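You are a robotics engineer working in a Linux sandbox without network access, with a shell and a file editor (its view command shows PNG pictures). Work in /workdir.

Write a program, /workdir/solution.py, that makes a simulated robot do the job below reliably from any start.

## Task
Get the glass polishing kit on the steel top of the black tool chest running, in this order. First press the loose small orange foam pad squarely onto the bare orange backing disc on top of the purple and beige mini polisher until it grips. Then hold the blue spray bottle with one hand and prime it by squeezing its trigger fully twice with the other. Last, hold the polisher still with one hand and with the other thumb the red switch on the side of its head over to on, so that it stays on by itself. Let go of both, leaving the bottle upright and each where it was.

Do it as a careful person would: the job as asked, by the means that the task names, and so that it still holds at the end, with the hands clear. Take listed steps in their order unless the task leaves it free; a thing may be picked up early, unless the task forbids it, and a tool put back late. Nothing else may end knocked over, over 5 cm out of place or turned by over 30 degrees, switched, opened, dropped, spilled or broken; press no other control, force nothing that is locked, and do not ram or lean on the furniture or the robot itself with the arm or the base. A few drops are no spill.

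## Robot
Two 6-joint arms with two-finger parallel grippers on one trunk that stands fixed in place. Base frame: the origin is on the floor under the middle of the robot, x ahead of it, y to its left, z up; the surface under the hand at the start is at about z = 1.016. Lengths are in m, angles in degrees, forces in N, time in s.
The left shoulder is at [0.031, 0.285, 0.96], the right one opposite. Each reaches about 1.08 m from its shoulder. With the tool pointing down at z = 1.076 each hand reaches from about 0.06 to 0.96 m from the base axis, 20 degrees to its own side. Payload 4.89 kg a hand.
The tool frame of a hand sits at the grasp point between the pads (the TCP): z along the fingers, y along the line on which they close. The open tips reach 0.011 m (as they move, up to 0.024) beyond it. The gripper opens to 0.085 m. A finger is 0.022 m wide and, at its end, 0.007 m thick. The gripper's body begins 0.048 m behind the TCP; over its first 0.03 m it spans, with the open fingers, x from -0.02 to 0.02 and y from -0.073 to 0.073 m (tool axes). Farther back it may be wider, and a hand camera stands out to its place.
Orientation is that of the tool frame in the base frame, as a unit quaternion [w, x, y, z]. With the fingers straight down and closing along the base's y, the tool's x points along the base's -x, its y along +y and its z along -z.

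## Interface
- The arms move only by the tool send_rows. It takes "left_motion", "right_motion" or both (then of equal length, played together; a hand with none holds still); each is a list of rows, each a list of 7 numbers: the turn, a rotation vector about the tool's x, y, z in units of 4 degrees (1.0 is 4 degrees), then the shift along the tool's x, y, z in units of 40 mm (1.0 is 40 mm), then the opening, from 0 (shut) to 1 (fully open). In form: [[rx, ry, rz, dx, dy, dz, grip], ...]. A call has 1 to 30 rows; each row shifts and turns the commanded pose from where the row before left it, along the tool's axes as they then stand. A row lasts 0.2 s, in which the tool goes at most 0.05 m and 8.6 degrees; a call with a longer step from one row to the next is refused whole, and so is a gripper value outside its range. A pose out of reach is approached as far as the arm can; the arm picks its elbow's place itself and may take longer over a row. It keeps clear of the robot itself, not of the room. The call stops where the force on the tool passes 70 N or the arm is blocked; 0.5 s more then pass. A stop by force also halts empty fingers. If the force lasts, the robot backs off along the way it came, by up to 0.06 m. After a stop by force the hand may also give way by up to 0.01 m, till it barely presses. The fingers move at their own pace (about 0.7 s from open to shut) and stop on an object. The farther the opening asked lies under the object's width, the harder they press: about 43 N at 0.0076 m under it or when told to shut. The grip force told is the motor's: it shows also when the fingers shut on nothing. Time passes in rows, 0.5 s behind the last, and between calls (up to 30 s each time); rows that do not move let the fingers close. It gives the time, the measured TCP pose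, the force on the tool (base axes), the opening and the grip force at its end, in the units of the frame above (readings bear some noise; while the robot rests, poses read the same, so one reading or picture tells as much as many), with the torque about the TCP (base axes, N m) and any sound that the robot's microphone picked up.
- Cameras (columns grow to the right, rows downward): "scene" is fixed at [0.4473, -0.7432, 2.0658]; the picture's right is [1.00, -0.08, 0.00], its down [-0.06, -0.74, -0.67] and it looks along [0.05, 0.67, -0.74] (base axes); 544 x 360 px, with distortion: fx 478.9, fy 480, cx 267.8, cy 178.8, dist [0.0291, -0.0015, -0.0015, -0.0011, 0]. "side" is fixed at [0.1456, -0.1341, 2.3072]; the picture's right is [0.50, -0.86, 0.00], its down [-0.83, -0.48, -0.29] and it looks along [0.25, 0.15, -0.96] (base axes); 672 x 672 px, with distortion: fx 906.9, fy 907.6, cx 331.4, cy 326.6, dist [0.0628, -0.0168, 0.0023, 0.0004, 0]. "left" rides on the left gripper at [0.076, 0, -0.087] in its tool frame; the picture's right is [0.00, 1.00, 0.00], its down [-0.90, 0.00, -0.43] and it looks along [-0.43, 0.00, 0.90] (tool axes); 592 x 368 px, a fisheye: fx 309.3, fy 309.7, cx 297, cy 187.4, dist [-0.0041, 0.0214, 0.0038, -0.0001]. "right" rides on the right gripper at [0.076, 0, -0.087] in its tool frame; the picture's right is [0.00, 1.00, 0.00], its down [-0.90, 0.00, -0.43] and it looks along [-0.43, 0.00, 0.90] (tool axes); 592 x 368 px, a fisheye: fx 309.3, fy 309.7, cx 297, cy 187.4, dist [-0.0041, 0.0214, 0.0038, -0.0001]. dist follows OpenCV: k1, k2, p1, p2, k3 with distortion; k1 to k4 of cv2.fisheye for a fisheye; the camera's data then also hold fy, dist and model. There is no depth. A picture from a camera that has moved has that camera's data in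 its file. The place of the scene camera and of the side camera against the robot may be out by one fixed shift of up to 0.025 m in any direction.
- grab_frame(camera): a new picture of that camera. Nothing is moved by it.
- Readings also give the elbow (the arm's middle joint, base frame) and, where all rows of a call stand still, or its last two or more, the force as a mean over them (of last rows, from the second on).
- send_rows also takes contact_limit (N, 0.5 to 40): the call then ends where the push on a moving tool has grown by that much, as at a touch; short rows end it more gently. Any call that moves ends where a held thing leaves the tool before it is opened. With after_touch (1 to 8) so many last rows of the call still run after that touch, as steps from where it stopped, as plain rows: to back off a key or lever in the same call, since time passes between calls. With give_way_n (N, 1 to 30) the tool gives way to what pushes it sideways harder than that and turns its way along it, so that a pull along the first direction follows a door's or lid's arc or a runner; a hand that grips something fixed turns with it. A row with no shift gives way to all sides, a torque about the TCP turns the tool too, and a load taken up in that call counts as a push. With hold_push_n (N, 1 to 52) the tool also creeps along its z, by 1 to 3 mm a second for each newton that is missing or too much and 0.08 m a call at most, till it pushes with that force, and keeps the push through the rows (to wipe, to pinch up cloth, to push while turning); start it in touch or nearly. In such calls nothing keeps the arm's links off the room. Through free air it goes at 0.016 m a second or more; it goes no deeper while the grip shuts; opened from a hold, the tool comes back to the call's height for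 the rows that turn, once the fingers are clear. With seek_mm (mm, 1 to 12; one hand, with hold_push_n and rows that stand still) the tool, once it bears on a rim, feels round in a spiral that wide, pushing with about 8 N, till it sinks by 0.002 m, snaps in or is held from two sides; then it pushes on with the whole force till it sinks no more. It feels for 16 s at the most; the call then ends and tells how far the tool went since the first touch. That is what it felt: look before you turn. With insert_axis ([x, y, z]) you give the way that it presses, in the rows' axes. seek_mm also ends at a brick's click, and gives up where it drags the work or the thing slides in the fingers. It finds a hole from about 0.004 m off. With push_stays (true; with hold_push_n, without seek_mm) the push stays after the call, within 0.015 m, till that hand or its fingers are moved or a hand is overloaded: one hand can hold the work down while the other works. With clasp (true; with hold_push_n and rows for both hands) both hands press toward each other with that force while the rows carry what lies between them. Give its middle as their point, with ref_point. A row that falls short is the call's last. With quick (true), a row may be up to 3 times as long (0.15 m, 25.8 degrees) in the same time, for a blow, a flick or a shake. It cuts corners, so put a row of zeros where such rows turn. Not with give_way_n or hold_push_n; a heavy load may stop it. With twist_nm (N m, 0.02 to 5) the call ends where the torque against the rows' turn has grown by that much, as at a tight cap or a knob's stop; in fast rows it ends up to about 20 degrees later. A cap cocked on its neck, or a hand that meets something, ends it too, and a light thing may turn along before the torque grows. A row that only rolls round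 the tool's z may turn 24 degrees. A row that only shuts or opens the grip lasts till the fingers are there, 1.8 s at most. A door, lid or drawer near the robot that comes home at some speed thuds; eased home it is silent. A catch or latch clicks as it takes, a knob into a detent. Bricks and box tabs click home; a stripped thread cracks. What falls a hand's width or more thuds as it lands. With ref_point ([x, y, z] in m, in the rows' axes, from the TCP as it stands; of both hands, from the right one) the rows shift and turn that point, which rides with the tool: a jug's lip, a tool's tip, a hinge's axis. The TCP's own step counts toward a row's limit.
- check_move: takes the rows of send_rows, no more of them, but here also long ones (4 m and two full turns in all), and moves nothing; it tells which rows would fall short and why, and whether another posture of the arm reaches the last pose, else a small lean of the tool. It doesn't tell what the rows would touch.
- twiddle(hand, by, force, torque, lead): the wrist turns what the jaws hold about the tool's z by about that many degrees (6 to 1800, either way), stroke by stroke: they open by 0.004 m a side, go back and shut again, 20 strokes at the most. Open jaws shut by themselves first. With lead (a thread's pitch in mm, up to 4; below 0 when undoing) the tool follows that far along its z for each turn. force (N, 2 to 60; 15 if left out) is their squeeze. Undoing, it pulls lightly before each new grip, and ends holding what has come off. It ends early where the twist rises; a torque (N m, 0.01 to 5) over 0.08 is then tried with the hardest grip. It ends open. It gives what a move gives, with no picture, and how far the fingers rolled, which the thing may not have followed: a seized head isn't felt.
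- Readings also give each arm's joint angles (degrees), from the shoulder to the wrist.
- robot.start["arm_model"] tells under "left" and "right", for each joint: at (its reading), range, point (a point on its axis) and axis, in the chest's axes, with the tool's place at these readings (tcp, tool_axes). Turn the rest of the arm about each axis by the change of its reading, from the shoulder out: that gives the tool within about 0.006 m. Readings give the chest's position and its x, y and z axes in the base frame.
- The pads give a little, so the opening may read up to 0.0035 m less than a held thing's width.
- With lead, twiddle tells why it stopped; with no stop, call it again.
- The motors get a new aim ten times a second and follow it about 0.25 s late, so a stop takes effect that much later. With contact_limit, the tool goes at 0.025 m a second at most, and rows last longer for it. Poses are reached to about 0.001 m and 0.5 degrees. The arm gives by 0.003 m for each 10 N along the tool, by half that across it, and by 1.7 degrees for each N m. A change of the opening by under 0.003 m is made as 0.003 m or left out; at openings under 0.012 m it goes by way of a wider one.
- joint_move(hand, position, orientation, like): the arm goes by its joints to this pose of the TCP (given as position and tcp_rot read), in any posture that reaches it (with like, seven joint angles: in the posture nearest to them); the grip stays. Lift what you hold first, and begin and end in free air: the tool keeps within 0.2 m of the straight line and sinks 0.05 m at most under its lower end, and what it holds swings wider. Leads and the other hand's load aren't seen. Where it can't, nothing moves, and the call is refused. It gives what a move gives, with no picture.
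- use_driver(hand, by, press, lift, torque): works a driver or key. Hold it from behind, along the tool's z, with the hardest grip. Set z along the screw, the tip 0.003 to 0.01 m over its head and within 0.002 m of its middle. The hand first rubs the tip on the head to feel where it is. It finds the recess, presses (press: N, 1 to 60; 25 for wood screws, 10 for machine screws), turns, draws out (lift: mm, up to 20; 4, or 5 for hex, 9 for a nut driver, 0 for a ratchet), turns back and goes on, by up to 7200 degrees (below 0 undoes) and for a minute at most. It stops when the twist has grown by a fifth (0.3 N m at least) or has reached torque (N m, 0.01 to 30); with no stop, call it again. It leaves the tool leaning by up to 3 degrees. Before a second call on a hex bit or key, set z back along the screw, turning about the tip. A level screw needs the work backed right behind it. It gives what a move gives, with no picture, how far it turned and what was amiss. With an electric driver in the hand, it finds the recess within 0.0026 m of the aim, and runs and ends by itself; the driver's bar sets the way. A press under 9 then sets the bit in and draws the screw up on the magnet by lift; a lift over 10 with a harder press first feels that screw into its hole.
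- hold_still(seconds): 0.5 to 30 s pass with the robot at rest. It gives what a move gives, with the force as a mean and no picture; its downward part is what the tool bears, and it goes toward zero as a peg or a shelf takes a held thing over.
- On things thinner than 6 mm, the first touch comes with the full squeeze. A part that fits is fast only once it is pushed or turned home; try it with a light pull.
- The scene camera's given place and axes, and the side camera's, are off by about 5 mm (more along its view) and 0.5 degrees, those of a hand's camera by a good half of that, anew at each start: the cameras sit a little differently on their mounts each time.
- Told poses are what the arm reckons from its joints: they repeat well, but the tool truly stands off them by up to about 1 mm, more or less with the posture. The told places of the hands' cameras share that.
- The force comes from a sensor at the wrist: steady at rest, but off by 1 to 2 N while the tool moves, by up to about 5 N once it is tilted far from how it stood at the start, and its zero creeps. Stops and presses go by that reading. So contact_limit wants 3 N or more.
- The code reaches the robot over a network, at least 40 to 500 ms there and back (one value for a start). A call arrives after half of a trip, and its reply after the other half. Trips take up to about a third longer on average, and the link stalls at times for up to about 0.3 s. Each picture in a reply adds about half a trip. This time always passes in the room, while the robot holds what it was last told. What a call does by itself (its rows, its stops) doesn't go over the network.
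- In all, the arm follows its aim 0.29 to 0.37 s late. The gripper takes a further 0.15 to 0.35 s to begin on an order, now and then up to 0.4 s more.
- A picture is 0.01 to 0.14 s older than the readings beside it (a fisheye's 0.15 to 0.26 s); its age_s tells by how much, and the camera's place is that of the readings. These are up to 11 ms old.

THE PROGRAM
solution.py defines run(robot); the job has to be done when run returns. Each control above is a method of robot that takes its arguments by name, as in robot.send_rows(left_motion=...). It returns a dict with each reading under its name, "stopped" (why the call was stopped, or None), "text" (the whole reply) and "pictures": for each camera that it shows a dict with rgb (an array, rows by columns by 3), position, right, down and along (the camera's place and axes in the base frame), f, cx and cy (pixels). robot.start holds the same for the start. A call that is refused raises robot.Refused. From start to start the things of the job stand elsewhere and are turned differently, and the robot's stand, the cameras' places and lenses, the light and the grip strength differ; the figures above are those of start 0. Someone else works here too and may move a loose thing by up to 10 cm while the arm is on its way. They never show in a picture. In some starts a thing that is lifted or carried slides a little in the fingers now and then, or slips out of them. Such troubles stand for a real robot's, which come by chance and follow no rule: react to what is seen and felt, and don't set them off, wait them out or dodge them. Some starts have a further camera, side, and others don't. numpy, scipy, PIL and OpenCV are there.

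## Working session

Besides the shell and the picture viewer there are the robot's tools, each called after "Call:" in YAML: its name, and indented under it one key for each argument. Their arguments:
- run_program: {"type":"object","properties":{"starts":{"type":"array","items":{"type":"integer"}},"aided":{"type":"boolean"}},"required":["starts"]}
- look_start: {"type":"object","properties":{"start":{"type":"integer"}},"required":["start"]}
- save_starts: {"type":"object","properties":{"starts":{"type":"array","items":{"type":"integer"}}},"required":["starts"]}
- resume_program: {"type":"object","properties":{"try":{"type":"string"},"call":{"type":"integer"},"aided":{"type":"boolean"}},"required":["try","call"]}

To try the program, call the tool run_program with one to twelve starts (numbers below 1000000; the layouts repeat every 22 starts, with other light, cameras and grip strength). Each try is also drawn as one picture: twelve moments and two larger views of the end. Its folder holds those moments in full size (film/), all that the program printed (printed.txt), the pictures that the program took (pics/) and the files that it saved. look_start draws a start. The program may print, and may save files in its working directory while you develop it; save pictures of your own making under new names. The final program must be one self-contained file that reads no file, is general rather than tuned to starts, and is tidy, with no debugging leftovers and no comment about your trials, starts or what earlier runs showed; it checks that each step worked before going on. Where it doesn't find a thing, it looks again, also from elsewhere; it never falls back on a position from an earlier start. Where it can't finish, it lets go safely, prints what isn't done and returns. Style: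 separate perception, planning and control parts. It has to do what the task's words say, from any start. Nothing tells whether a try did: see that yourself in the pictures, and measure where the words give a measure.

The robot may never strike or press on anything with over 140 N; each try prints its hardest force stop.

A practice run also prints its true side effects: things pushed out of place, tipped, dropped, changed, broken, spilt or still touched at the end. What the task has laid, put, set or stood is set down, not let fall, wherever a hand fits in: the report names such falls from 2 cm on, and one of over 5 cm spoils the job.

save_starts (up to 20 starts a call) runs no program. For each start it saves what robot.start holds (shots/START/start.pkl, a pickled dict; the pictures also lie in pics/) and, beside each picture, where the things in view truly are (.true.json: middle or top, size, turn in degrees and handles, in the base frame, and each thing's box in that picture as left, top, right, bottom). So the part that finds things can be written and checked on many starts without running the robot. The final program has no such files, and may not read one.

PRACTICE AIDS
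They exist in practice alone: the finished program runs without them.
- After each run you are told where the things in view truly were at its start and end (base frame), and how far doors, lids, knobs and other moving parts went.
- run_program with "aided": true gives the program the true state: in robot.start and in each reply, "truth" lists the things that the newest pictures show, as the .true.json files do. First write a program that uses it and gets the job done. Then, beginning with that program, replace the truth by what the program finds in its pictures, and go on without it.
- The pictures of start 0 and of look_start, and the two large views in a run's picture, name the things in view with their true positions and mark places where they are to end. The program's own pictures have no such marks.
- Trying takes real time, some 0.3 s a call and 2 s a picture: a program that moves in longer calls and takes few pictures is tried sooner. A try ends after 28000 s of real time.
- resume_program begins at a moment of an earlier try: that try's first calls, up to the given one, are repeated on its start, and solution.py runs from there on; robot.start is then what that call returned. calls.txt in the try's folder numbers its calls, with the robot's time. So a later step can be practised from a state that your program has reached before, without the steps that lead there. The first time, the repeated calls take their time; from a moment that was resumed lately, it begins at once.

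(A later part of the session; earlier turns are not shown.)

View /workdir/v/a.jpg

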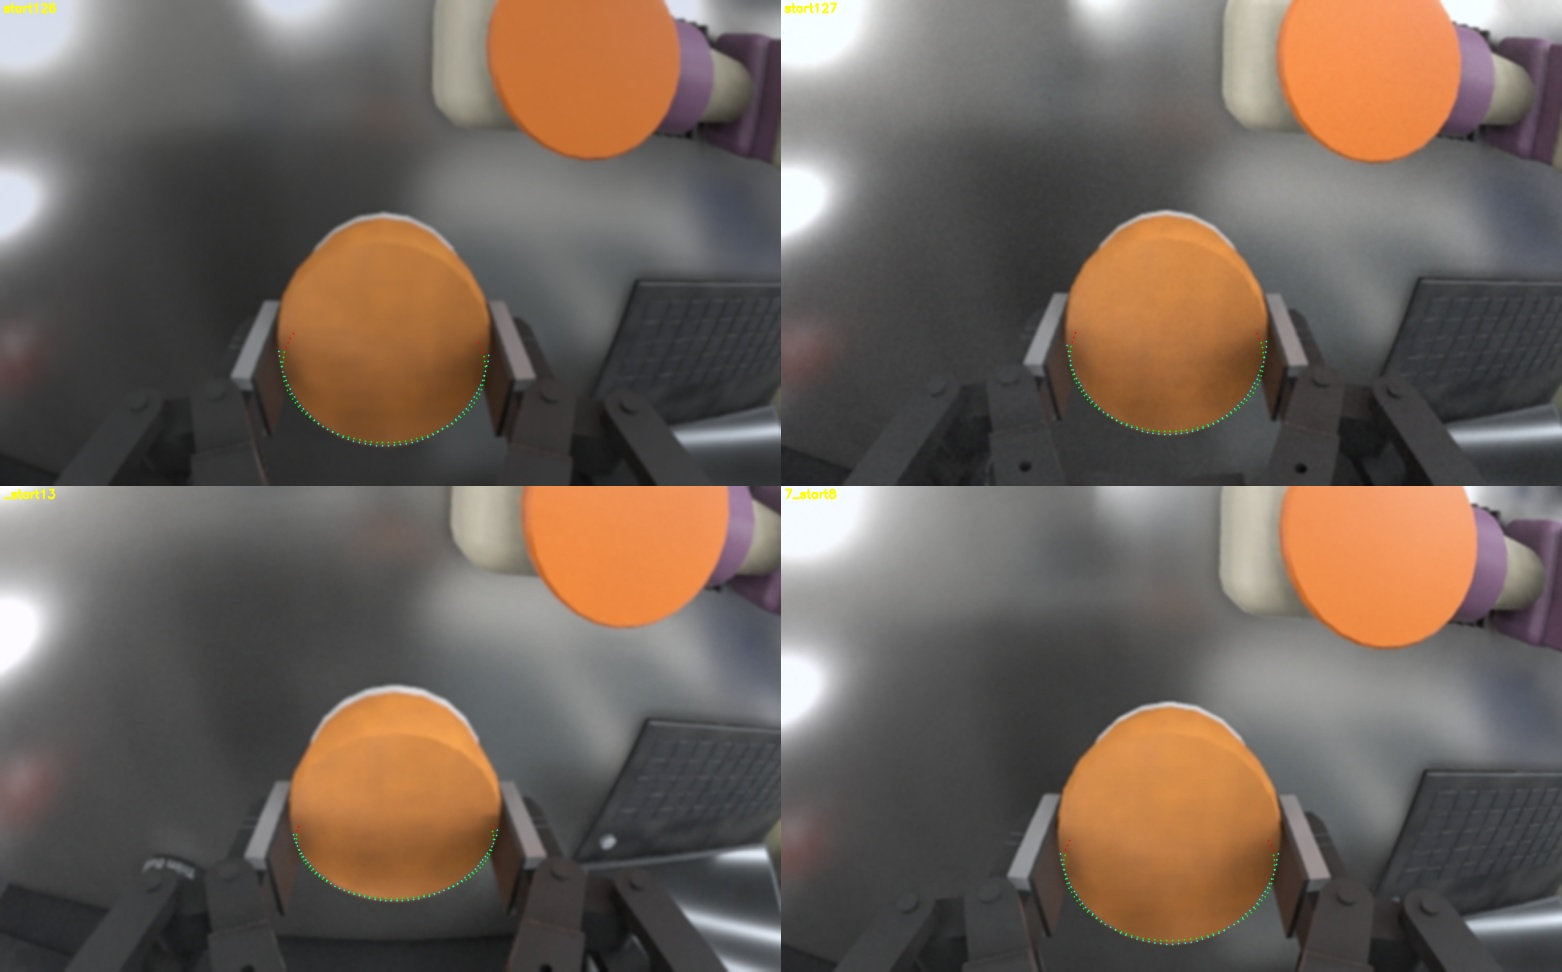

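```bash
cd /workdir && ls && wc -l main.py && sed -n 1,420p main.py
```

```text
build.sh
camlib.py
colstat.py
data.py
dev_suffix.py
exp_head.py
exp_last_aided.py
kin.py
main.py
main_v1.py
mont.py
pics
runs
sheet.py
shots
solution.py
start0
summ.py
t_all.py
t_bot.py
t_dims.py
t_fit.py
t_held.py
t_pad.py
t_plan.py
t_spot.py
tools_list.py
v
1185 main.py
"""Fit the pad to the mini polisher, prime the spray bottle and switch the polisher on.

Lengths are in metres, angles in degrees, forces in newtons. A thing's place is
[x, y, z, heading] of its foot in the base frame.
"""
import heapq
import itertools
import re
from collections import namedtuple

import cv2
import numpy as np
from scipy.ndimage import map_coordinates, maximum_filter
from scipy.spatial.transform import Rotation


class Unfinished(Exception):
    """The job can't be carried on."""


# ----------------------------------------------------------------------------------------------
# Geometry
# ----------------------------------------------------------------------------------------------

TOP = 1.016
UP = np.array([0.0, 0.0, 1.0])
OPEN = 0.085
SIDES = ("left", "right")

Pose = namedtuple("Pose", "position axes")


def unit(vectors):
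    return vectors / (np.linalg.norm(vectors, axis=-1, keepdims=True) + 1e-12)


def wrapped(angle):
    return (angle + 180.0) % 360.0 - 180.0


def apart(first, second):
    """The horizontal distance between two points or places."""
    return float(np.hypot(first[0] - second[0], first[1] - second[1]))


def level(heading):
    """The horizontal unit vector with this heading."""
    return np.array([np.cos(np.radians(heading)), np.sin(np.radians(heading)), 0.0])


def turn(axis, angle):
    return cv2.Rodrigues(np.radians(angle) * np.asarray(axis, float))[0]


def turn_between(first, second):
    """The rotation vector, in radians and the first axes, that leads to the second axes."""
    return Rotation.from_matrix(first.T @ second).as_rotvec()


def pointing(heading, dip):
    """Tool axes with the fingers along a heading, dipped below level, and the camera beneath."""
    return turn(UP, heading) @ turn([0, 1, 0], 90.0 + dip)


def moved(pose, shift):
    return Pose(pose.position + shift, pose.axes)


def backed(pose, distance):
    return moved(pose, -distance * pose.axes[:, 2])


def between(start, end, step, angle):
    """Evenly spaced poses on the straight way from start (left out) to end."""
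    shift, rotation = end.position - start.position, turn_between(start.axes, end.axes)
    count = int(max(np.linalg.norm(shift) / step, np.degrees(np.linalg.norm(rotation)) / angle)) + 1
    return [Pose(start.position + shift * share, start.axes @ cv2.Rodrigues(rotation * share)[0])
            for share in np.arange(1, count + 1) / count]


def put(place, points):
    """Points given in a thing's own axes, in the base frame."""
    return np.asarray(points, float) @ turn(UP, place[3]).T + place[:3]


def rings(profile, count=48):
    """Points on level circles about the z axis, given as (radius, height)."""
    return np.array([radius * level(angle) + height * UP for radius, height in profile
                     for angle in np.arange(count) * 360.0 / count])


def barrel(radius, start, end, height):
    """Points on the two ends of a cylinder that lies along x."""
    return rings([(radius, start), (radius, end)], 24)[:, [2, 0, 1]] + height * UP


def lattice(xs, ys, zs):
    return np.array(list(itertools.product(xs, ys, zs)), float)


# ----------------------------------------------------------------------------------------------
# The things, each in its own axes
# ----------------------------------------------------------------------------------------------

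# Ranges of hue, saturation and brightness, the mix of red, green and blue that shows the edges,
# and the colour that it turns into where it is overexposed.
Colour = namedtuple("Colour", "hue saturation brightness mix glare", defaults=(None, None))
ORANGE = Colour((12, 46), (0.42, 1.0), (0.20, 2.0), (1, 0, -1))
RED = Colour((340, 10), (0.40, 1.0), (0.18, 2.0), (1, -1, 0))
PURPLE = Colour((280, 338), (0.14, 0.6), (0.12, 2.0), (0.6, -1, 0.4))
BEIGE = Colour((28, 80), (0.06, 0.34), (0.30, 2.0))
BLUE = Colour((188, 226), (0.26, 0.8), (0.22, 2.0), (-1, 0, 1),
              Colour((172, 198), (0.10, 0.8), (0.93, 2.0)))
NAVY = Colour((212, 245), (0.42, 1.0), (0.12, 2.0), (-0.5, -0.5, 1))
BLACK = Colour((0, 359.99), (0.0, 0.3), (0.0, 0.6))

# A convex part of one colour; `ends(x, y, z)` tells where on its outline the colour ends.
Part = namedtuple("Part", "colour points ends", defaults=(lambda x, y, z: z > 0,))
# A box with its upright edges rounded by `radius`, which adds to its half sizes.
Solid = namedtuple("Solid", "centre half radius")
# `inside` shows `colour` and `outside` doesn't, with x toward the camera; `marks` tell the heading.
Thing = namedtuple("Thing", "name colour inside outside marks parts solids")

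PAD_HEIGHT = 0.023
DISC_HEIGHT = 0.099
HANDLE = (0.084, 0.0, 0.040)
SWITCH_ON = (-0.0105, 0.045, 0.031)
LAMP = (-0.029, 0.038, 0.031)
BOTTLE_WAIST = (0.0, 0.0, 0.090)
TRIGGER = (0.047, 0.0, 0.165)

DISC_PART = Part(ORANGE, rings([(0.0357, 0.096), (0.0357, 0.091)]), lambda x, y, z: z > 0.0955)
STACK_PART = Part(ORANGE, rings([(0.0391, 0.118), (0.0357, 0.091)]), lambda x, y, z: z > 0.117)
GRIP_PART = Part(PURPLE, barrel(0.0305, 0.040, 0.098, 0.030), lambda x, y, z: abs(x - 0.068) < 0.018)
SWITCH_PART = Part(RED, np.vstack([lattice((-0.0126,), (0.0398, 0.0452), (0.0232, 0.0378)),
                                   lattice((0.0126,), (0.0398, 0.0416), (0.0232, 0.0378))]))

# x runs from the disc toward the battery, y toward the side with the switch.
POLISHER = Thing(
    "polisher", ORANGE, rings([(0.0, 0.098), (0.014, 0.098), (0.027, 0.098)], 8),
    rings([(0.058, 0.098)], 16),
    [(PURPLE, lattice((0.06, 0.075, 0.09), (-0.015, 0.0, 0.015), (0.04,))),
     (BEIGE, lattice((0.155, 0.19, 0.225), (-0.022, 0.0, 0.022), (0.095,)))],
    [DISC_PART, GRIP_PART, SWITCH_PART],
    [Solid((0.0, 0.0, 0.0495), (0.0, 0.0, 0.0495), 0.037),
     Solid((0.0, 0.0, 0.032), (0.035, 0.028, 0.032), 0.010),
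     Solid((0.090, 0.0, 0.031), (0.050, 0.030, 0.031), 0.0),
     Solid((0.191, 0.0, 0.050), (0.052, 0.037, 0.050), 0.0),
     Solid((0.221, 0.012, 0.054), (0.0, 0.0, 0.054), 0.007),
     Solid((0.255, 0.0, 0.022), (0.012, 0.012, 0.012), 0.0)])
POLISHER_WITH_PAD = POLISHER._replace(
    inside=POLISHER.inside + 0.012 * UP, outside=rings([(0.062, 0.110)], 16),
    parts=[STACK_PART, GRIP_PART, SWITCH_PART],
    solids=POLISHER.solids + [Solid((0.0, 0.0, 0.110), (0.0, 0.0, 0.011), 0.039)])
POLISHER_SIDE = POLISHER_WITH_PAD._replace(parts=[SWITCH_PART])

PAD = Thing(
    "pad", ORANGE, rings([(0.0, 0.02), (0.014, 0.02), (0.028, 0.02)], 8),
    rings([(0.060, 0.014)], 16), [],
    [Part(ORANGE, rings([(0.0393, 0.022), (0.036, 0.002)]), lambda x, y, z: z > 0.021)],
    [Solid((0.0, 0.0, 0.0115), (0.0, 0.0, 0.0115), 0.038)])

# x runs along the nozzle.
BOTTLE = Thing(
    "bottle", BLUE,
    np.array([(0.75 * radius, side * radius, height) for side in (-0.6, 0.0, 0.6)
              for radius, height in ((0.033, 0.122), (0.029, 0.136), (0.023, 0.150))]),
    np.vstack([lattice((0.0,), (-0.053, 0.053), (0.10, 0.12, 0.14)),
               lattice((0.0,), (-0.038, 0.038), (0.165,)),
               lattice((0.0,), (-0.008, 0.008), (0.195, 0.215))]),
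    [(NAVY, lattice((0.055, 0.060), (-0.003, 0.003), (0.214,))),
     (BLACK, lattice((0.025, 0.035, 0.045), (-0.003, 0.003), (0.212,)))],
    [Part(BLUE, rings([(0.0353, 0.112), (0.0307, 0.130), (0.024, 0.145), (0.0173, 0.160),
                       (0.0134, 0.171)]),
          lambda x, y, z: (z < 0.160) & ((z > 0.113) | (abs(x) > 0.025))),
     Part(NAVY, barrel(0.0076, 0.053, 0.0622, 0.214))],
    [Solid((0.0, 0.0, 0.066), (0.0, 0.0, 0.066), 0.035),
     Solid((0.0, 0.0, 0.160), (0.0, 0.0, 0.030), 0.024),
     Solid((0.0165, 0.0, 0.211), (0.050, 0.011, 0.013), 0.0)])


# ----------------------------------------------------------------------------------------------
# Perception
# ----------------------------------------------------------------------------------------------

WORK_AREA = ((0.30, -0.55), (1.05, 0.65))
CLEAR_FIT = 0.75

Sighting = namedtuple("Sighting", "place spread shown")


class View:
    """One picture, white-balanced, with its camera model."""

    def __init__(self, camera, picture):
        self.camera = camera
        self.position = np.array(picture["position"], float)
        self.axes = np.array([picture["right"], picture["down"], picture["along"]], float).T
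        self.focal = np.array([picture["f"], picture.get("fy", picture["f"])], float)
        self.centre = np.array([picture["cx"], picture["cy"]], float)
        self.dist = np.r_[np.array(picture.get("dist", []), float), np.zeros(5)]
        self.fisheye = picture.get("model") == "fisheye"
        rgb = cv2.GaussianBlur(np.asarray(picture["rgb"], np.float32) / 255, (0, 0), 0.9)
        bright = rgb.max(axis=2)
        grey = rgb[(bright - rgb.min(axis=2) < 0.25 * bright) & (bright > 0.15) & (bright < 0.92)]
        if len(grey) > 500:
            rgb *= np.median(grey.mean(axis=1, keepdims=True) / grey, axis=0)
        self.rgb = rgb
        self.hsv = cv2.cvtColor(rgb, cv2.COLOR_RGB2HSV)
        self.masks = {}

    def project(self, points):
        x, y, z = np.moveaxis((points - self.position) @ self.axes, -1, 0)
        k = self.dist
        if self.fisheye:
            radius = np.hypot(x, y) + 1e-12
            angle = np.minimum(np.arctan2(radius, z), 1.5)
            s = angle ** 2
            scale = angle * (1 + s * (k[0] + s * (k[1] + s * (k[2] + s * k[3])))) / radius
            u, v = x * scale, y * scale
        else:
            x, y = (np.clip(c / np.maximum(z, 1e-6), -1.2, 1.2) for c in (x, y))
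            s = x * x + y * y
            scale = 1 + s * (k[0] + s * (k[1] + s * k[4]))
            u = x * scale + 2 * k[2] * x * y + k[3] * (s + 2 * x * x)
            v = y * scale + 2 * k[3] * x * y + k[2] * (s + 2 * y * y)
        return np.stack([u, v], axis=-1) * self.focal + self.centre

    def holds(self, pixels):
        return np.all((pixels > 2) & (pixels < np.array(self.rgb.shape[1::-1]) - 3), axis=-1)

    def mask(self, colour):
        if colour not in self.masks:
            hue, saturation, brightness = np.moveaxis(self.hsv, -1, 0)
            mask = (hue - colour.hue[0]) % 360 <= (colour.hue[1] - colour.hue[0]) % 360
            mask &= (saturation >= colour.saturation[0]) & (saturation <= colour.saturation[1])
            mask &= (brightness >= colour.brightness[0]) & (brightness <= colour.brightness[1])
            mask = mask.astype(np.float32)
            if colour.glare:
                mask = np.maximum(mask, self.mask(colour.glare))
                highlights = cv2.morphologyEx(mask, cv2.MORPH_CLOSE, np.ones((15, 15)))
                mask = np.maximum(mask, highlights * (brightness > colour.glare.brightness[0]))
            self.masks[colour] = mask
        return self.masks[colour]

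    def share(self, colour, points):
        """For each set of points, the share of them that show the colour."""
        return sample(self.mask(colour), self.project(points)).mean(axis=-1)

    def screened(self, point, balls):
        """Whether one of the balls (x, y, z, radius) stands between the camera and the point."""
        sight, offsets = unit(point - self.position), balls[:, :3] - self.position
        depth = offsets @ sight
        aside = np.linalg.norm(offsets - depth[:, None] * sight, axis=1)
        return bool(np.any((aside < balls[:, 3]) & (depth > 0)
                           & (depth < np.linalg.norm(point - self.position))))

    def pixels_per_metre(self, point):
        return self.focal[0] / np.linalg.norm(point - self.position)


def sample(image, pixels):
    return map_coordinates(image, [pixels[..., 1], pixels[..., 0]], order=1)


def spot(view, thing, area, height, screens):
    """Where in the area the thing's colours fit the picture best: (score, place)."""
    x, y = np.meshgrid(*(np.arange(low, high, 0.006) for low, high in zip(*area)))
    feet = np.stack([x, y, np.full_like(x, height)], axis=-1)
    ahead = unit((view.position - feet) * (1, 1, 0))[..., None, :]

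    def share(points):
        return view.share(thing.colour, feet[..., None, :] + points[:, :1] * ahead
                          + points[:, 1:2] * np.cross(UP, ahead) + points[:, 2:] * UP)

    fit = share(thing.inside) * (1 - share(thing.outside)) ** 3
    smooth = cv2.GaussianBlur(fit, (0, 0), 1.0)
    peaks = [tuple(peak) for peak in np.argwhere((smooth == maximum_filter(smooth, 7)) & (fit > 0.3))]
    best = (0.0, None)
    for peak in sorted(peaks, key=lambda peak: -smooth[peak])[:12]:
        if view.screened(feet[peak] + thing.inside[:, 2].mean() * UP, screens):
            continue
        places = [np.r_[feet[peak], heading] for heading in np.arange(0.0, 360.0, 4.0)]
        marked = np.ones(len(places))
        for colour, points in thing.marks:
            marked *= 0.1 + 0.9 * view.share(colour, np.array([put(p, points) for p in places]))
        score = fit[peak] * (0.3 + 0.7 * np.sqrt(marked.max()))
        if score > best[0]:
            best = (score, places[np.argmax(np.roll(marked, 1) + marked + np.roll(marked, -1))])
    return best


def locate(views, thing, screens):
    """The thing's rough place on the top that most pictures agree on, or None."""
    votes = []
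    for view in views:
        score, place = spot(view, thing, WORK_AREA, TOP, screens)
        if score > 0.5:
            votes.append((score * (1.5 if view.camera in SIDES else 1.0), place))
    if not votes:
        return None
    groups = [[vote for vote in votes if apart(vote[1], place) < 0.05] for _, place in votes]
    weights, places = map(np.array, zip(*max(groups, key=lambda g: sum(w for w, _ in g))))
    return np.r_[np.average(places[:, :3], axis=0, weights=weights), places[weights.argmax(), 3]]


def outline(view, part, place):
    """Points on the part's outline, in the thing's axes, and their outward normals in pixels."""
    rays = put(place, part.points) - view.position
    sight = unit(rays.mean(axis=0))
    across = unit(np.cross(sight, view.axes[:, 1]))
    flat = rays @ np.c_[across, np.cross(sight, across)] / np.maximum(rays @ sight, 1e-3)[:, None]
    corners = part.points[cv2.convexHull(flat.astype(np.float32), returnPoints=False)[:, 0]]
    points, tangents = [], []
    for start, end in zip(corners, np.roll(corners, -1, axis=0)):
        count = int(np.linalg.norm(end - start) / 0.003) + 1
        points += [start + (end - start) * (k + 0.5) / count for k in range(count)]
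        tangents += [unit(end - start)] * count
    points, tangents = np.array(points), np.array(tangents)
    pixels = view.project(put(place, points))
    along = view.project(put(place, points + 0.001 * tangents)) - pixels
    normals = unit(along[:, ::-1] * (1, -1))
    normals *= np.sign(np.sum(normals * (pixels - pixels.mean(axis=0)), axis=1))[:, None]
    keep = part.ends(*points.T) & view.holds(pixels)
    return points[keep], normals[keep]


def edges(view, colour, pixels, normals, reach):
    """How far out along each normal the colour ends, in pixels; NaN where it doesn't."""
    steps = np.arange(-reach - 3.0, reach + 3.01, 0.5)
    line = pixels[:, None] + steps[:, None] * normals[:, None]
    tone = sample(view.rgb @ np.float32(colour.mix), line)
    mask = sample(view.mask(colour), line)
    fall = tone[:, 4:-8] - tone[:, 8:-4]
    ends = (mask[:, :-12] > 0.5) & (mask[:, 12:] < 0.5) & view.holds(line[:, 12:])
    rows = np.arange(len(pixels))
    peak = np.clip(np.argmax(fall * ends, axis=1), 1, fall.shape[1] - 2)
    before, top, after = (fall[rows, peak + k] for k in (-1, 0, 1))
    fine = np.clip(0.5 * (after - before) / np.maximum(2 * top - before - after, 1e-6), -1, 1)
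    sharp = ends[rows, peak] & (top > 0.2 * tone[rows, peak]) & (top > 0.012)
    return np.where(sharp, steps[peak + 6] + 0.5 * fine, np.nan)


def refine(view, thing, guess):
    """Fits the outlines of the thing's parts to the picture.

    Gives the place as this camera sees it, its covariance, and for each part the share of its
    outline that lies on an edge.
    """
    place = guess.copy()
    prior = np.diag(1 / np.array([0.03, 0.03, 0.008, 30.0]) ** 2)
    nudges = np.diag([1e-4, 1e-4, 1e-4, 0.1])
    for reach in (0.012, 0.008, 0.004, 0.003, 0.002):
        slopes, gaps, shown = [], [], []
        for part in thing.parts:
            points, normals = outline(view, part, place)
            pixels = view.project(put(place, points))
            scale = view.pixels_per_metre(put(place, part.points.mean(axis=0)))
            gap = edges(view, part.colour, pixels, normals, max(3, round(reach * scale)))
            slope = np.stack([np.sum((view.project(put(place + nudge, points)) - pixels) * normals,
                                     axis=1) / nudge.sum() for nudge in nudges], axis=1)
            share = np.sum(np.abs(gap) < 1.0 + 0.001 * scale) / max(len(gap), 20)
            used = np.isfinite(gap) & (share > 0.4 or reach > 0.0035)
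            slopes.append(slope[used])
            gaps.append(gap[used])
            shown.append(share * (share > 0.4))
        slope, gap, step = np.vstack(slopes), np.concatenate(gaps), np.zeros(4)
        for tolerance in np.geomspace(400 * reach + 1, 1.0, 6):
            weight = 0.5 / (1 + ((gap - slope @ step) / tolerance) ** 2)
            certainty = slope.T @ (slope * weight[:, None]) + prior
            step = np.linalg.solve(certainty, slope.T @ (weight * gap) + prior @ (guess - place))
        place = place + step
    ray = put(place, thing.parts[0].points.mean(axis=0)) - view.position
    spread = np.linalg.inv(certainty) + np.diag([0.0007, 0.0007, 0.0007, 0.7]) ** 2
    spread[:3, :3] += np.outer(0.012 * ray, 0.012 * ray)
    spread += np.diag([0.03, 0.03, 0.03, 30.0]) ** 2 * max(0.0, CLEAR_FIT - shown[0]) ** 2
    return Sighting(place, spread, shown)


def recognise(view, thing, expected, screens):
    """The thing's fit at its expected place or a clear one around it, whichever is best, or None."""
    guesses = [expected]
    _, found = spot(view, thing, (expected[:2] - 0.14, expected[:2] + 0.14), expected[2], screens)
    if found is not None:
        guesses += [found, np.r_[found[:3], expected[3]]]
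    sightings = [s for s in (refine(view, thing, guess) for guess in guesses)
                 if s.shown[0] > (0.0 if apart(s.place, expected) < 0.025 else CLEAR_FIT)
                 and abs(s.place[2] - expected[2]) < 0.016]
    if not sightings:
        return None
    best = max(sum(s.shown) for s in sightings)
    return next(s for s in sightings if sum(s.shown) > best - 0.15)


def lamp_lit(view, place):
    """Whether the lamp on the polisher's head shines; unlit, it is a dark spot on the housing."""
    patch = rings([(radius, 0.0) for radius in np.arange(0.0005, 0.007, 0.001)], 16)[:, [0, 2, 1]]
    green = sample(view.rgb[..., 1], view.project(put(place, patch + LAMP)))
    return bool(green.min() > 0.6 * np.median(green) and green.max() > 0.7)


class Tracker:
    """A Kalman filter over the things' places and the mounting errors of the hand cameras."""

    SLOTS = {"left": slice(0, 3), "right": slice(3, 6), "polisher": slice(6, 10),
             "bottle": slice(10, 14), "pad": slice(14, 18)}

    def __init__(self):
        self.state = np.zeros(18)
        self.spread = np.diag(np.r_[[0.003, 0.003, 0.005] * 2, np.ones(12)] ** 2)
        self.standing = {}

    def place(self, thing):
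        return self.state[self.SLOTS[thing.name]].copy()

    def doubt(self, thing):
        """Standard deviations of the thing's place."""
        return np.sqrt(np.diag(self.spread)[self.SLOTS[thing.name]])

    def reset(self, thing, place, doubt, heading_doubt=30.0):
```

```bash
cd /workdir && sed -n 420,860p main.py
```

```text
    def reset(self, thing, place, doubt, heading_doubt=30.0):
        slot = self.SLOTS[thing.name]
        self.state[slot] = place
        self.spread[slot, :] = self.spread[:, slot] = 0.0
        self.spread[slot, slot] = np.diag([doubt, doubt, 0.0007, heading_doubt]) ** 2
        self.standing[thing.name] = thing

    def take_away(self, thing):
        self.standing.pop(thing.name, None)

    def centre_in(self, thing, grasp, point):
        """The closing fingers have brought this point of the thing midway between them."""
        place, closing = self.place(thing), unit(grasp.axes[:, 1] * (1, 1, 0))
        place[:3] += closing * (closing @ (grasp.position - put(place, point)))
        self.reset(thing, place, 0.002, max(2.0, self.doubt(thing)[3]))

    def expected(self, view, thing):
        """The thing's place as it should appear to a hand camera."""
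        return self.place(thing) - np.r_[view.axes @ self.state[self.SLOTS[view.camera]], 0.0]

    def update(self, view, thing, sighting):
        """Takes in a sighting; one that is far from what was expected starts the thing afresh."""
        link = np.zeros((4, len(self.state)))
        link[:, self.SLOTS[thing.name]] = np.eye(4)
        link[:3, self.SLOTS[view.camera]] = -view.axes

        def compare():
            surprise = sighting.place - link @ self.state
            surprise[3] = wrapped(surprise[3])
            return surprise, np.linalg.inv(link @ self.spread @ link.T + sighting.spread)

        surprise, certainty = compare()
        if surprise @ certainty @ surprise > 25.0:
            self.reset(thing, self.place(thing) + surprise * (1, 1, 0, 1), 0.03)
            surprise, certainty = compare()
        gain = self.spread @ link.T @ certainty
        self.state = self.state + gain @ surprise
        self.spread = self.spread - gain @ link @ self.spread


# ----------------------------------------------------------------------------------------------
# Planning
# ----------------------------------------------------------------------------------------------

HOME = {"left": Pose(np.array([0.36, 0.33, TOP + 0.31]), pointing(0, 90)),
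        "right": Pose(np.array([0.36, -0.28, TOP + 0.29]), pointing(0, 90))}
LOOKOUTS = [
    HOME,
    {"left": Pose(np.array([0.42, 0.46, TOP + 0.31]), pointing(-30, 70)),
     "right": Pose(np.array([0.48, -0.36, TOP + 0.22]), pointing(20, 75))},
    {"left": Pose(np.array([0.42, 0.18, TOP + 0.31]), pointing(15, 75)),
     "right": Pose(np.array([0.48, -0.16, TOP + 0.24]), pointing(-15, 75))}]

# Balls (x, y, z, radius) in tool axes: the gripper's body with its camera, and a pad in its grip.
HAND_BALLS = np.array([
    (0.0, 0.0, -0.072, 0.024), (0.0, 0.0, -0.100, 0.034), (0.0, 0.0, -0.130, 0.042),
    (-0.038, 0.0, -0.100, 0.020), (0.058, 0.0, -0.122, 0.022),
    (0.087, -0.008, -0.102, 0.023), (0.087, 0.008, -0.102, 0.023)])
PAD_BALLS = np.c_[rings([(0.026, 0.012)], 8), np.full(8, 0.012)]
FINGER_BALLS = 8
MARGIN = 0.022
JOINT_MARGINS = (3, 3, 10, 3, 3, 3)
EASY_ELBOW = 36.0

Stance = namedtuple("Stance", "joints opening")


class Arm:
    """Kinematics and bulk of one arm."""

    def __init__(self, model, reading):
        chest, axes = np.array(reading["chest position"]), np.array(reading["chest axes"]).T
        self.used = [k for k, axis in enumerate(model["axis"]) if np.any(axis)]
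        self.rest, self.limits = (np.array(model[key], float)[self.used] for key in ("at", "range"))
        self.points = np.array(model["point"])[self.used] @ axes.T + chest
        self.directions = unit(np.array(model["axis"])[self.used] @ axes.T)
        self.tool = Pose(axes @ model["tcp"] + chest,
                         Rotation.from_matrix(axes @ np.array(model["tool_axes"]).T).as_matrix())

    def forward(self, joints):
        """The tool's pose, and a point and the direction of each joint's axis."""
        rotation, shift, points, directions = np.eye(3), np.zeros(3), [], []
        for point, direction, angle in zip(self.points, self.directions, joints - self.rest):
            points.append(rotation @ point + shift)
            directions.append(rotation @ direction)
            step = turn(directions[-1], angle)
            rotation, shift = step @ rotation, step @ (shift - points[-1]) + points[-1]
        tool = Pose(rotation @ self.tool.position + shift, rotation @ self.tool.axes)
        return tool, np.array(points), np.array(directions)

    def solve(self, joints, goal):
        """Joint angles near the given ones that reach the goal with ease, or None."""
        for _ in range(12):
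            tool, points, directions = self.forward(joints)
            error = np.r_[goal.position - tool.position,
                          0.3 * cv2.Rodrigues(goal.axes @ tool.axes.T)[0][:, 0]]
            if np.linalg.norm(error) < 0.001:
                spare = np.minimum(joints - self.limits[:, 0], self.limits[:, 1] - joints)
                inside = np.all(spare > JOINT_MARGINS)
                bent = np.linalg.norm(np.cross(directions[3], directions[5])) > 0.25
                return joints if inside and bent else None
            slope = np.r_[np.cross(directions, tool.position - points).T, 0.3 * directions.T]
            step = slope.T @ np.linalg.solve(slope @ slope.T + 1e-5 * np.eye(6), error)
            joints = joints + np.degrees(step * min(1.0, 0.3 / np.abs(step).max()))
        return None

    def follow(self, joints, goal, step=0.03, angle=8.0):
        """Joint angles along the straight way to the goal, or None."""
        track = []
        for pose in between(self.forward(joints)[0], goal, step, angle):
            joints = self.solve(joints, pose)
            if joints is None:
                return None
            track.append(joints)
        return track

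    def links(self, joints):
        """Balls that fill the arm up to its flange."""
        tool, (_, shoulder, elbow, forearm, wrist, flange), _ = self.forward(joints)
        aside, along = unit(wrist - forearm), tool.axes[:, 2]
        links = [(shoulder, elbow + 0.131 * aside, 0.060, 7), (elbow + 0.09 * aside, elbow, 0.060, 3),
                 (elbow, forearm, 0.043, 11), (forearm - 0.015 * aside, wrist, 0.043, 5),
                 (wrist, flange - 0.1 * along, 0.043, 4), (flange - 0.118 * along, flange, 0.043, 5)]
        return np.vstack([np.linspace((*start, radius), (*end, radius), count)
                          for start, end, radius, count in links])

    def balls(self, stance, laden=False):
        """Balls that fill the arm and its hand; those of the fingers come first."""
        half, tip = stance.opening / 2, 0.024 - 0.013 * (stance.opening / OPEN) ** 2
        finger = np.array([(0.005, half + 0.003, tip - 0.006, 0.006),
                           (-0.005, half + 0.003, tip - 0.006, 0.006),
                           (0.0, half + 0.007, tip - 0.032, 0.012),
                           (0.0, 0.032 + 0.5 * half, -0.060, 0.020)])
        hand = np.vstack([finger[:3], finger[:3] * (1, -1, 1, 1), finger[3], finger[3] * (1, -1, 1, 1),
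                          HAND_BALLS] + [PAD_BALLS] * laden)
        tool = self.forward(stance.joints)[0]
        hand[:, :3] = hand[:, :3] @ tool.axes.T + tool.position
        return np.vstack([hand, self.links(stance.joints)])


class Planner:
    """Chooses poses and ways that keep an arm off the room, the things and the other arm."""

    def __init__(self, start, tracker):
        self.arms = {side: Arm(start["arm_model"][side], start) for side in SIDES}
        self.tracker = tracker
        self.cabinet = np.array([0.60, 0.0, TOP, 0.0])

    def note_cabinet(self):
        """A wall cabinet overhangs the top from just behind where the polisher first stands."""
        self.cabinet[:2] = self.tracker.place(POLISHER)[:2]

    def obstacles(self):
        """(name, place, solid, allowance) of all that stands still."""
        found = [("top", np.array([0.85, 0.0, TOP, 0.0]), Solid((0, 0, -0.5), (0.5, 0.9, 0.5), 0), 0),
                 ("cabinet", self.cabinet, Solid((0.36, -0.45, 0.974), (0.3, 0.5, 0.5), 0), 0)]
        for thing in self.tracker.standing.values():
            allowance = max(0.0, self.tracker.doubt(thing)[:2].max() - 0.003)
            found += [(thing.name, self.tracker.place(thing), s, allowance) for s in thing.solids]
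        return found

    def gaps(self, side, stances, tracks, laden=False, touching=None):
        """For each of the arm's joint settings, its distance from each obstacle."""
        other = SIDES[side == "left"]
        balls = np.array([self.arms[side].balls(Stance(joints, stances[side].opening), laden)
                          for joints in tracks])
        columns = []
        for name, place, solid, allowance in self.obstacles():
            near = balls[:, 6:] if name == touching else balls
            over = np.abs((near[..., :3] - put(place, solid.centre)) @ turn(UP, place[3])) - solid.half
            flat = outside_by(over[..., 0], over[..., 1]) - solid.radius - allowance
            columns.append((outside_by(flat, over[..., 2]) - near[..., 3]).min(axis=1))
        if other in stances:
            theirs = self.arms[other].balls(stances[other])
            spans = np.linalg.norm(balls[:, :, None, :3] - theirs[:, :3], axis=-1)
            columns.append((spans - balls[:, :, None, 3] - theirs[:, 3]).min(axis=(1, 2)))
        return np.array(columns).T

    def posture(self, side, pose):
        """The joint angles with which the arm takes the pose when it comes from home, or None."""
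        joints = self.arms[side].rest
        for goal in (HOME[side], pose):
            track = self.arms[side].follow(joints, goal, 0.15, 25.0)
            if track is None:
                return None
            joints = track[-1]
        return joints

    def choose(self, side, options, opening, thing, run_up, stances=None):
        """Of (pose, drawback) options for work on a thing, the pose with the most room."""
        best, lowest = None, np.inf
        stances = {**(stances or {}), side: Stance(None, opening)}
        for pose, drawback in sorted(options, key=lambda option: option[1]):
            if drawback >= lowest:
                break
            postures = [self.posture(side, pose), self.posture(side, backed(pose, run_up))]
            if any(joints is None for joints in postures):
                continue
            gaps = self.gaps(side, stances, postures, touching=thing.name).min(axis=0)
            stretch = max(0.0, EASY_ELBOW - min(joints[2] for joints in postures))
            cost = drawback + np.sum((np.maximum(0.0, MARGIN - gaps) / 0.01) ** 2) + (stretch / 8) ** 2
            if cost < lowest:
                best, lowest = pose, cost
        if best is None:
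            raise Unfinished(f"the {side} hand can't reach the {thing.name}")
        return best

    def roomy(self, side, stances, pose):
        """Whether the hand can take the pose well clear of all but the top."""
        joints = self.posture(side, pose)
        return joints is not None and self.gaps(side, stances, [joints])[0, 1:].min() > MARGIN

    def route(self, side, stances, goal, laden=False):
        """Corners of a short and roomy way to the goal, found by A* search, or None."""
        arm, joints, arrival = self.arms[side], stances[side].joints, self.posture(side, goal)
        if arrival is None:
            return None
        start = arm.forward(joints)[0]
        poses = [goal, HOME[side]] + waypoints(start, goal)
        first, last = self.gaps(side, stances, [joints, arrival], laden)

        def toll(track):
            """The cost of passing closer to things than the margin, or than the ends do."""
            tools = np.array([arm.forward(joints)[0].position for joints in track])
            out, back = (np.linalg.norm(tools - end.position, axis=1)[:, None] for end in (start, goal))
            wanted = np.minimum(MARGIN, np.minimum(first + 0.1 * out, last + 0.1 * back))
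            gaps = self.gaps(side, stances, track, laden)
            if np.any(gaps < np.minimum(0.005, wanted - 0.005)):
                return np.inf
            return (max(0.0, np.max(wanted - gaps)) / 0.018) ** 2

        order, settled = itertools.count(), set()
        queue = [(0.0, next(order), 0.0, [], joints, True)]
        while queue:
            estimate, _, cost, way, joints, checked = heapq.heappop(queue)
            if way and way[-1] in settled:
                continue
            if not checked:
                track = arm.follow(joints, poses[way[-1]])
                extra = np.inf if track is None else toll(track)
                if extra < np.inf:
                    heapq.heappush(queue, (estimate + extra, next(order), cost + extra, way,
                                           track[-1], True))
            elif way[-1:] == [0]:
                return [poses[k] for k in way]
            else:
                settled.update(way[-1:])
                here = poses[way[-1]] if way else start
                for k, pose in enumerate(poses):
                    spent = cost + stride(here, pose) + 0.04
                    heapq.heappush(queue, (spent + stride(pose, goal), next(order), spent, way + [k],
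                                           joints, False))
        return None

    def over_disc(self, heading):
        """Looking down on the disc, the camera on the side away from the heading."""
        top, options = self.tracker.place(POLISHER)[:3] + DISC_HEIGHT * UP, []
        for lean in (0, 12, 24):
            axes = turn(level(110), -lean) @ pointing(heading, 90)
            options.append((backed(Pose(top, axes), 0.053), lean / 6))
        return self.choose("right", options, OPEN, POLISHER, 0.005)

    def pad_grasp(self):
        """Across the pad's rim; leaning where the arm can't reach straight down."""
        foot, options = self.tracker.place(PAD)[:3], []
        for heading, lean in itertools.product((0, 30, -30, 60, -60, 90, -90, 120), (0, 12, 24)):
            pinch = foot + (0.0135 + 0.011 * np.sin(np.radians(lean))) * UP
            options.append((backed(Pose(pinch, pointing(heading, 90 - lean)), 0.008),
                            abs(heading) / 40 + lean / 12))
        return self.choose("right", options, OPEN, PAD, 0.075 if foot[2] < TOP + 0.05 else 0.03)

    def over_bottle(self):
        foot = self.tracker.place(BOTTLE)[:3]
        return Pose(foot + 0.28 * UP - 0.06 * level(-25), pointing(-25, 70))

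    def bottle_grasp(self):
        """From the side, the fingers closing about the way in which the trigger is pushed."""
        place, options = self.tracker.place(BOTTLE), []
        for across, skew, dip in itertools.product((90, -90), (0, -15, 15, -30, 30), (30, 40)):
            axes = pointing(place[3] + across + skew, dip)
            drawback = (skew / 20) ** 2 + (dip - 30) / 10 + 3 * max(0.0, axes[1, 2] - axes[0, 2] / 9)
            if axes[0, 2] > -0.3:
                options.append((backed(Pose(put(place, BOTTLE_WAIST), axes), 0.004), drawback))
        return self.choose("left", options, OPEN, BOTTLE, 0.08)

    def trigger_touch(self, stances):
        """The shut fingers' upper edge on the trigger."""
        place, options = self.tracker.place(BOTTLE), []
        for skew, dip in itertools.product((0, -10, 10, -20, 20, -30, 30), (30, 36, 42, 25)):
            axes = pointing(place[3] + 180 + skew, dip)
            corner = np.clip(-0.0003 * skew, -0.006, 0.006)
            pose = Pose(put(place, TRIGGER) - axes @ (-0.011, corner, 0.024), axes)
            options.append((pose, abs(skew) / 8 + abs(dip - 30) / 12))
        return self.choose("right", options, 0.0, BOTTLE, 0.075, stances)

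    def polisher_grasp(self):
        """From above, between the pad and the battery, leaning off the pad."""
        place, options = self.tracker.place(POLISHER), []
        for flip, lean, roll in itertools.product((0, 180), (10, 5), (0, 8, -8, 16, -16)):
            axes = (turn(level(place[3]), roll) @ turn(level(place[3] + 90), lean)
                    @ pointing(place[3] + flip, 90))
            options.append((Pose(put(place, HANDLE), axes), (roll / 14) ** 2))
        return self.choose("left", options, OPEN, POLISHER, 0.115)

    def switch_touch(self, stances):
        """A corner of the shut fingers on the half of the rocker that switches on."""
        place, options = self.tracker.place(POLISHER), []
        for skew, dip in itertools.product((15, 25, 8), (55, 48)):
            axes = pointing(place[3] - 90 + skew, dip)
            pose = Pose(put(place, SWITCH_ON) - axes @ (-0.011, -0.007, 0.024), axes)
            options.append((pose, abs(skew - 15) / 8 + abs(dip - 55) / 7))
        return self.choose("right", options, 0.0, POLISHER, 0.04, stances)


def waypoints(start, goal):
    """Poses behind and above the two ends of a way, and a spread of them around its middle."""
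    poses = [moved(backed(end, back), rise * UP) for end in (start, goal) for back in (0.0, 0.08)
             for rise in (0.0, 0.04, 0.1, 0.17) if back or rise]
    middle = (start.position + goal.position) * (0.5, 0.5, 0.0)
    spread = lattice((-0.24, -0.12, 0.0), (-0.14, 0.0, 0.14), (TOP + 0.18, TOP + 0.30))
    return poses + [Pose(middle + offset, end.axes) for offset in spread for end in (start, goal)]


def stride(first, second):
    """The length of the straight way between two poses, its turn included."""
    return float(np.linalg.norm(np.r_[second.position - first.position,
                                      0.1 * turn_between(first.axes, second.axes)]))


def outside_by(first, second):
    """Signed distance from a corner, given the signed distances from its two faces."""
    return (np.hypot(np.maximum(first, 0), np.maximum(second, 0))
            + np.minimum(np.maximum(first, second), 0))


# ----------------------------------------------------------------------------------------------
# Control
# ----------------------------------------------------------------------------------------------

class Link:
    """The robot with its latest readings and all that it has heard."""

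    def __init__(self, robot):
        self.robot = robot
        self.reading = robot.start
        self.cameras = list(robot.start["pictures"])
        self.sounds = []

    def send(self, side, rows, **options):
        self.reading = self.robot.send_rows(**{f"{side}_motion": rows}, **options)
        self.listen(self.reading)
        return not self.reading["stopped"]

    def view(self, camera):
        reply = self.robot.grab_frame(camera=camera)
        self.listen(reply)
        return View(camera, reply["pictures"][camera])

    def listen(self, reply):
        self.sounds += re.findall(r"heard: (.*)", reply.get("text") or "")

    def count(self, sound):
        return sum(line.count(sound) for line in self.sounds)


class Hand:
    """Straight moves and grips of one hand; `aim` is the pose that it was last sent to."""

    def __init__(self, link, side):
        self.link, self.side = link, side
        self.aim, self.opening = self.pose(), OPEN

    def read(self, name):
        return np.array(self.link.reading[f"{self.side}_{name}"], float)

    def pose(self):
        w, x, y, z = self.read("tcp_rot")
        return Pose(self.read("position"), Rotation.from_quat([x, y, z, w]).as_matrix())

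    def row(self, rotation=(0, 0, 0), shift=(0, 0, 0)):
        return [float(v) for v in (*np.degrees(rotation) / 4, *np.divide(shift, 0.04),
                                   self.opening / OPEN)]

    def move(self, corners, step=0.045, **options):
        """Goes through the corners and comes to rest; False if something stopped it."""
        rows = []
        for corner in corners:
            for pose in between(self.aim, corner, step, 8.0):
                rows.append(self.row(turn_between(self.aim.axes, pose.axes),
                                     self.aim.axes.T @ (pose.position - self.aim.position)))
                self.aim = pose
            rows.append(self.row())
        rows.append(self.row())
        for first in range(0, len(rows), 30):
            if not self.link.send(self.side, rows[first:first + 30], **options):
                self.aim = self.pose()
                return False
        return True

    def travel(self, corners, step=0.045):
        """A move through free air; False if the hand didn't get there."""
        if not self.move(corners, step):
            return False
        pose = self.pose()
        miss = np.linalg.norm(pose.position - self.aim.position)
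        twist = np.degrees(np.linalg.norm(turn_between(pose.axes, self.aim.axes)))
        if miss < 0.002 and twist < 1.2:
            return True
        self.aim = pose
        return (miss < 0.02 and self.move(corners[-1:], step)
                and np.linalg.norm(self.pose().position - self.aim.position) < 0.004)

    def feel(self, goal, force, step=0.005):
        """Moves slowly toward the goal; True if it met this much force on the way."""
        return not self.move([goal], step, contact_limit=force)

    def grip(self, opening):
        self.opening = opening
        if not self.link.send(self.side, [self.row()]):
            self.aim = self.pose()

    def grips(self, narrowest, widest, force):
        return narrowest < self.read("width") < widest and self.read("finger_force") > force


# ----------------------------------------------------------------------------------------------
# The job
# ----------------------------------------------------------------------------------------------

class Job:
    def __init__(self, robot):
        self.link = Link(robot)
        self.hands = {side: Hand(self.link, side) for side in SIDES}
        self.left, self.right = self.hands["left"], self.hands["right"]
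        self.tracker = Tracker()
        self.planner = Planner(robot.start, self.tracker)
        self.lookouts = {thing.name: itertools.cycle(LOOKOUTS) for thing in (POLISHER, BOTTLE, PAD)}
        self.carrying = False

    # Moving and looking
```

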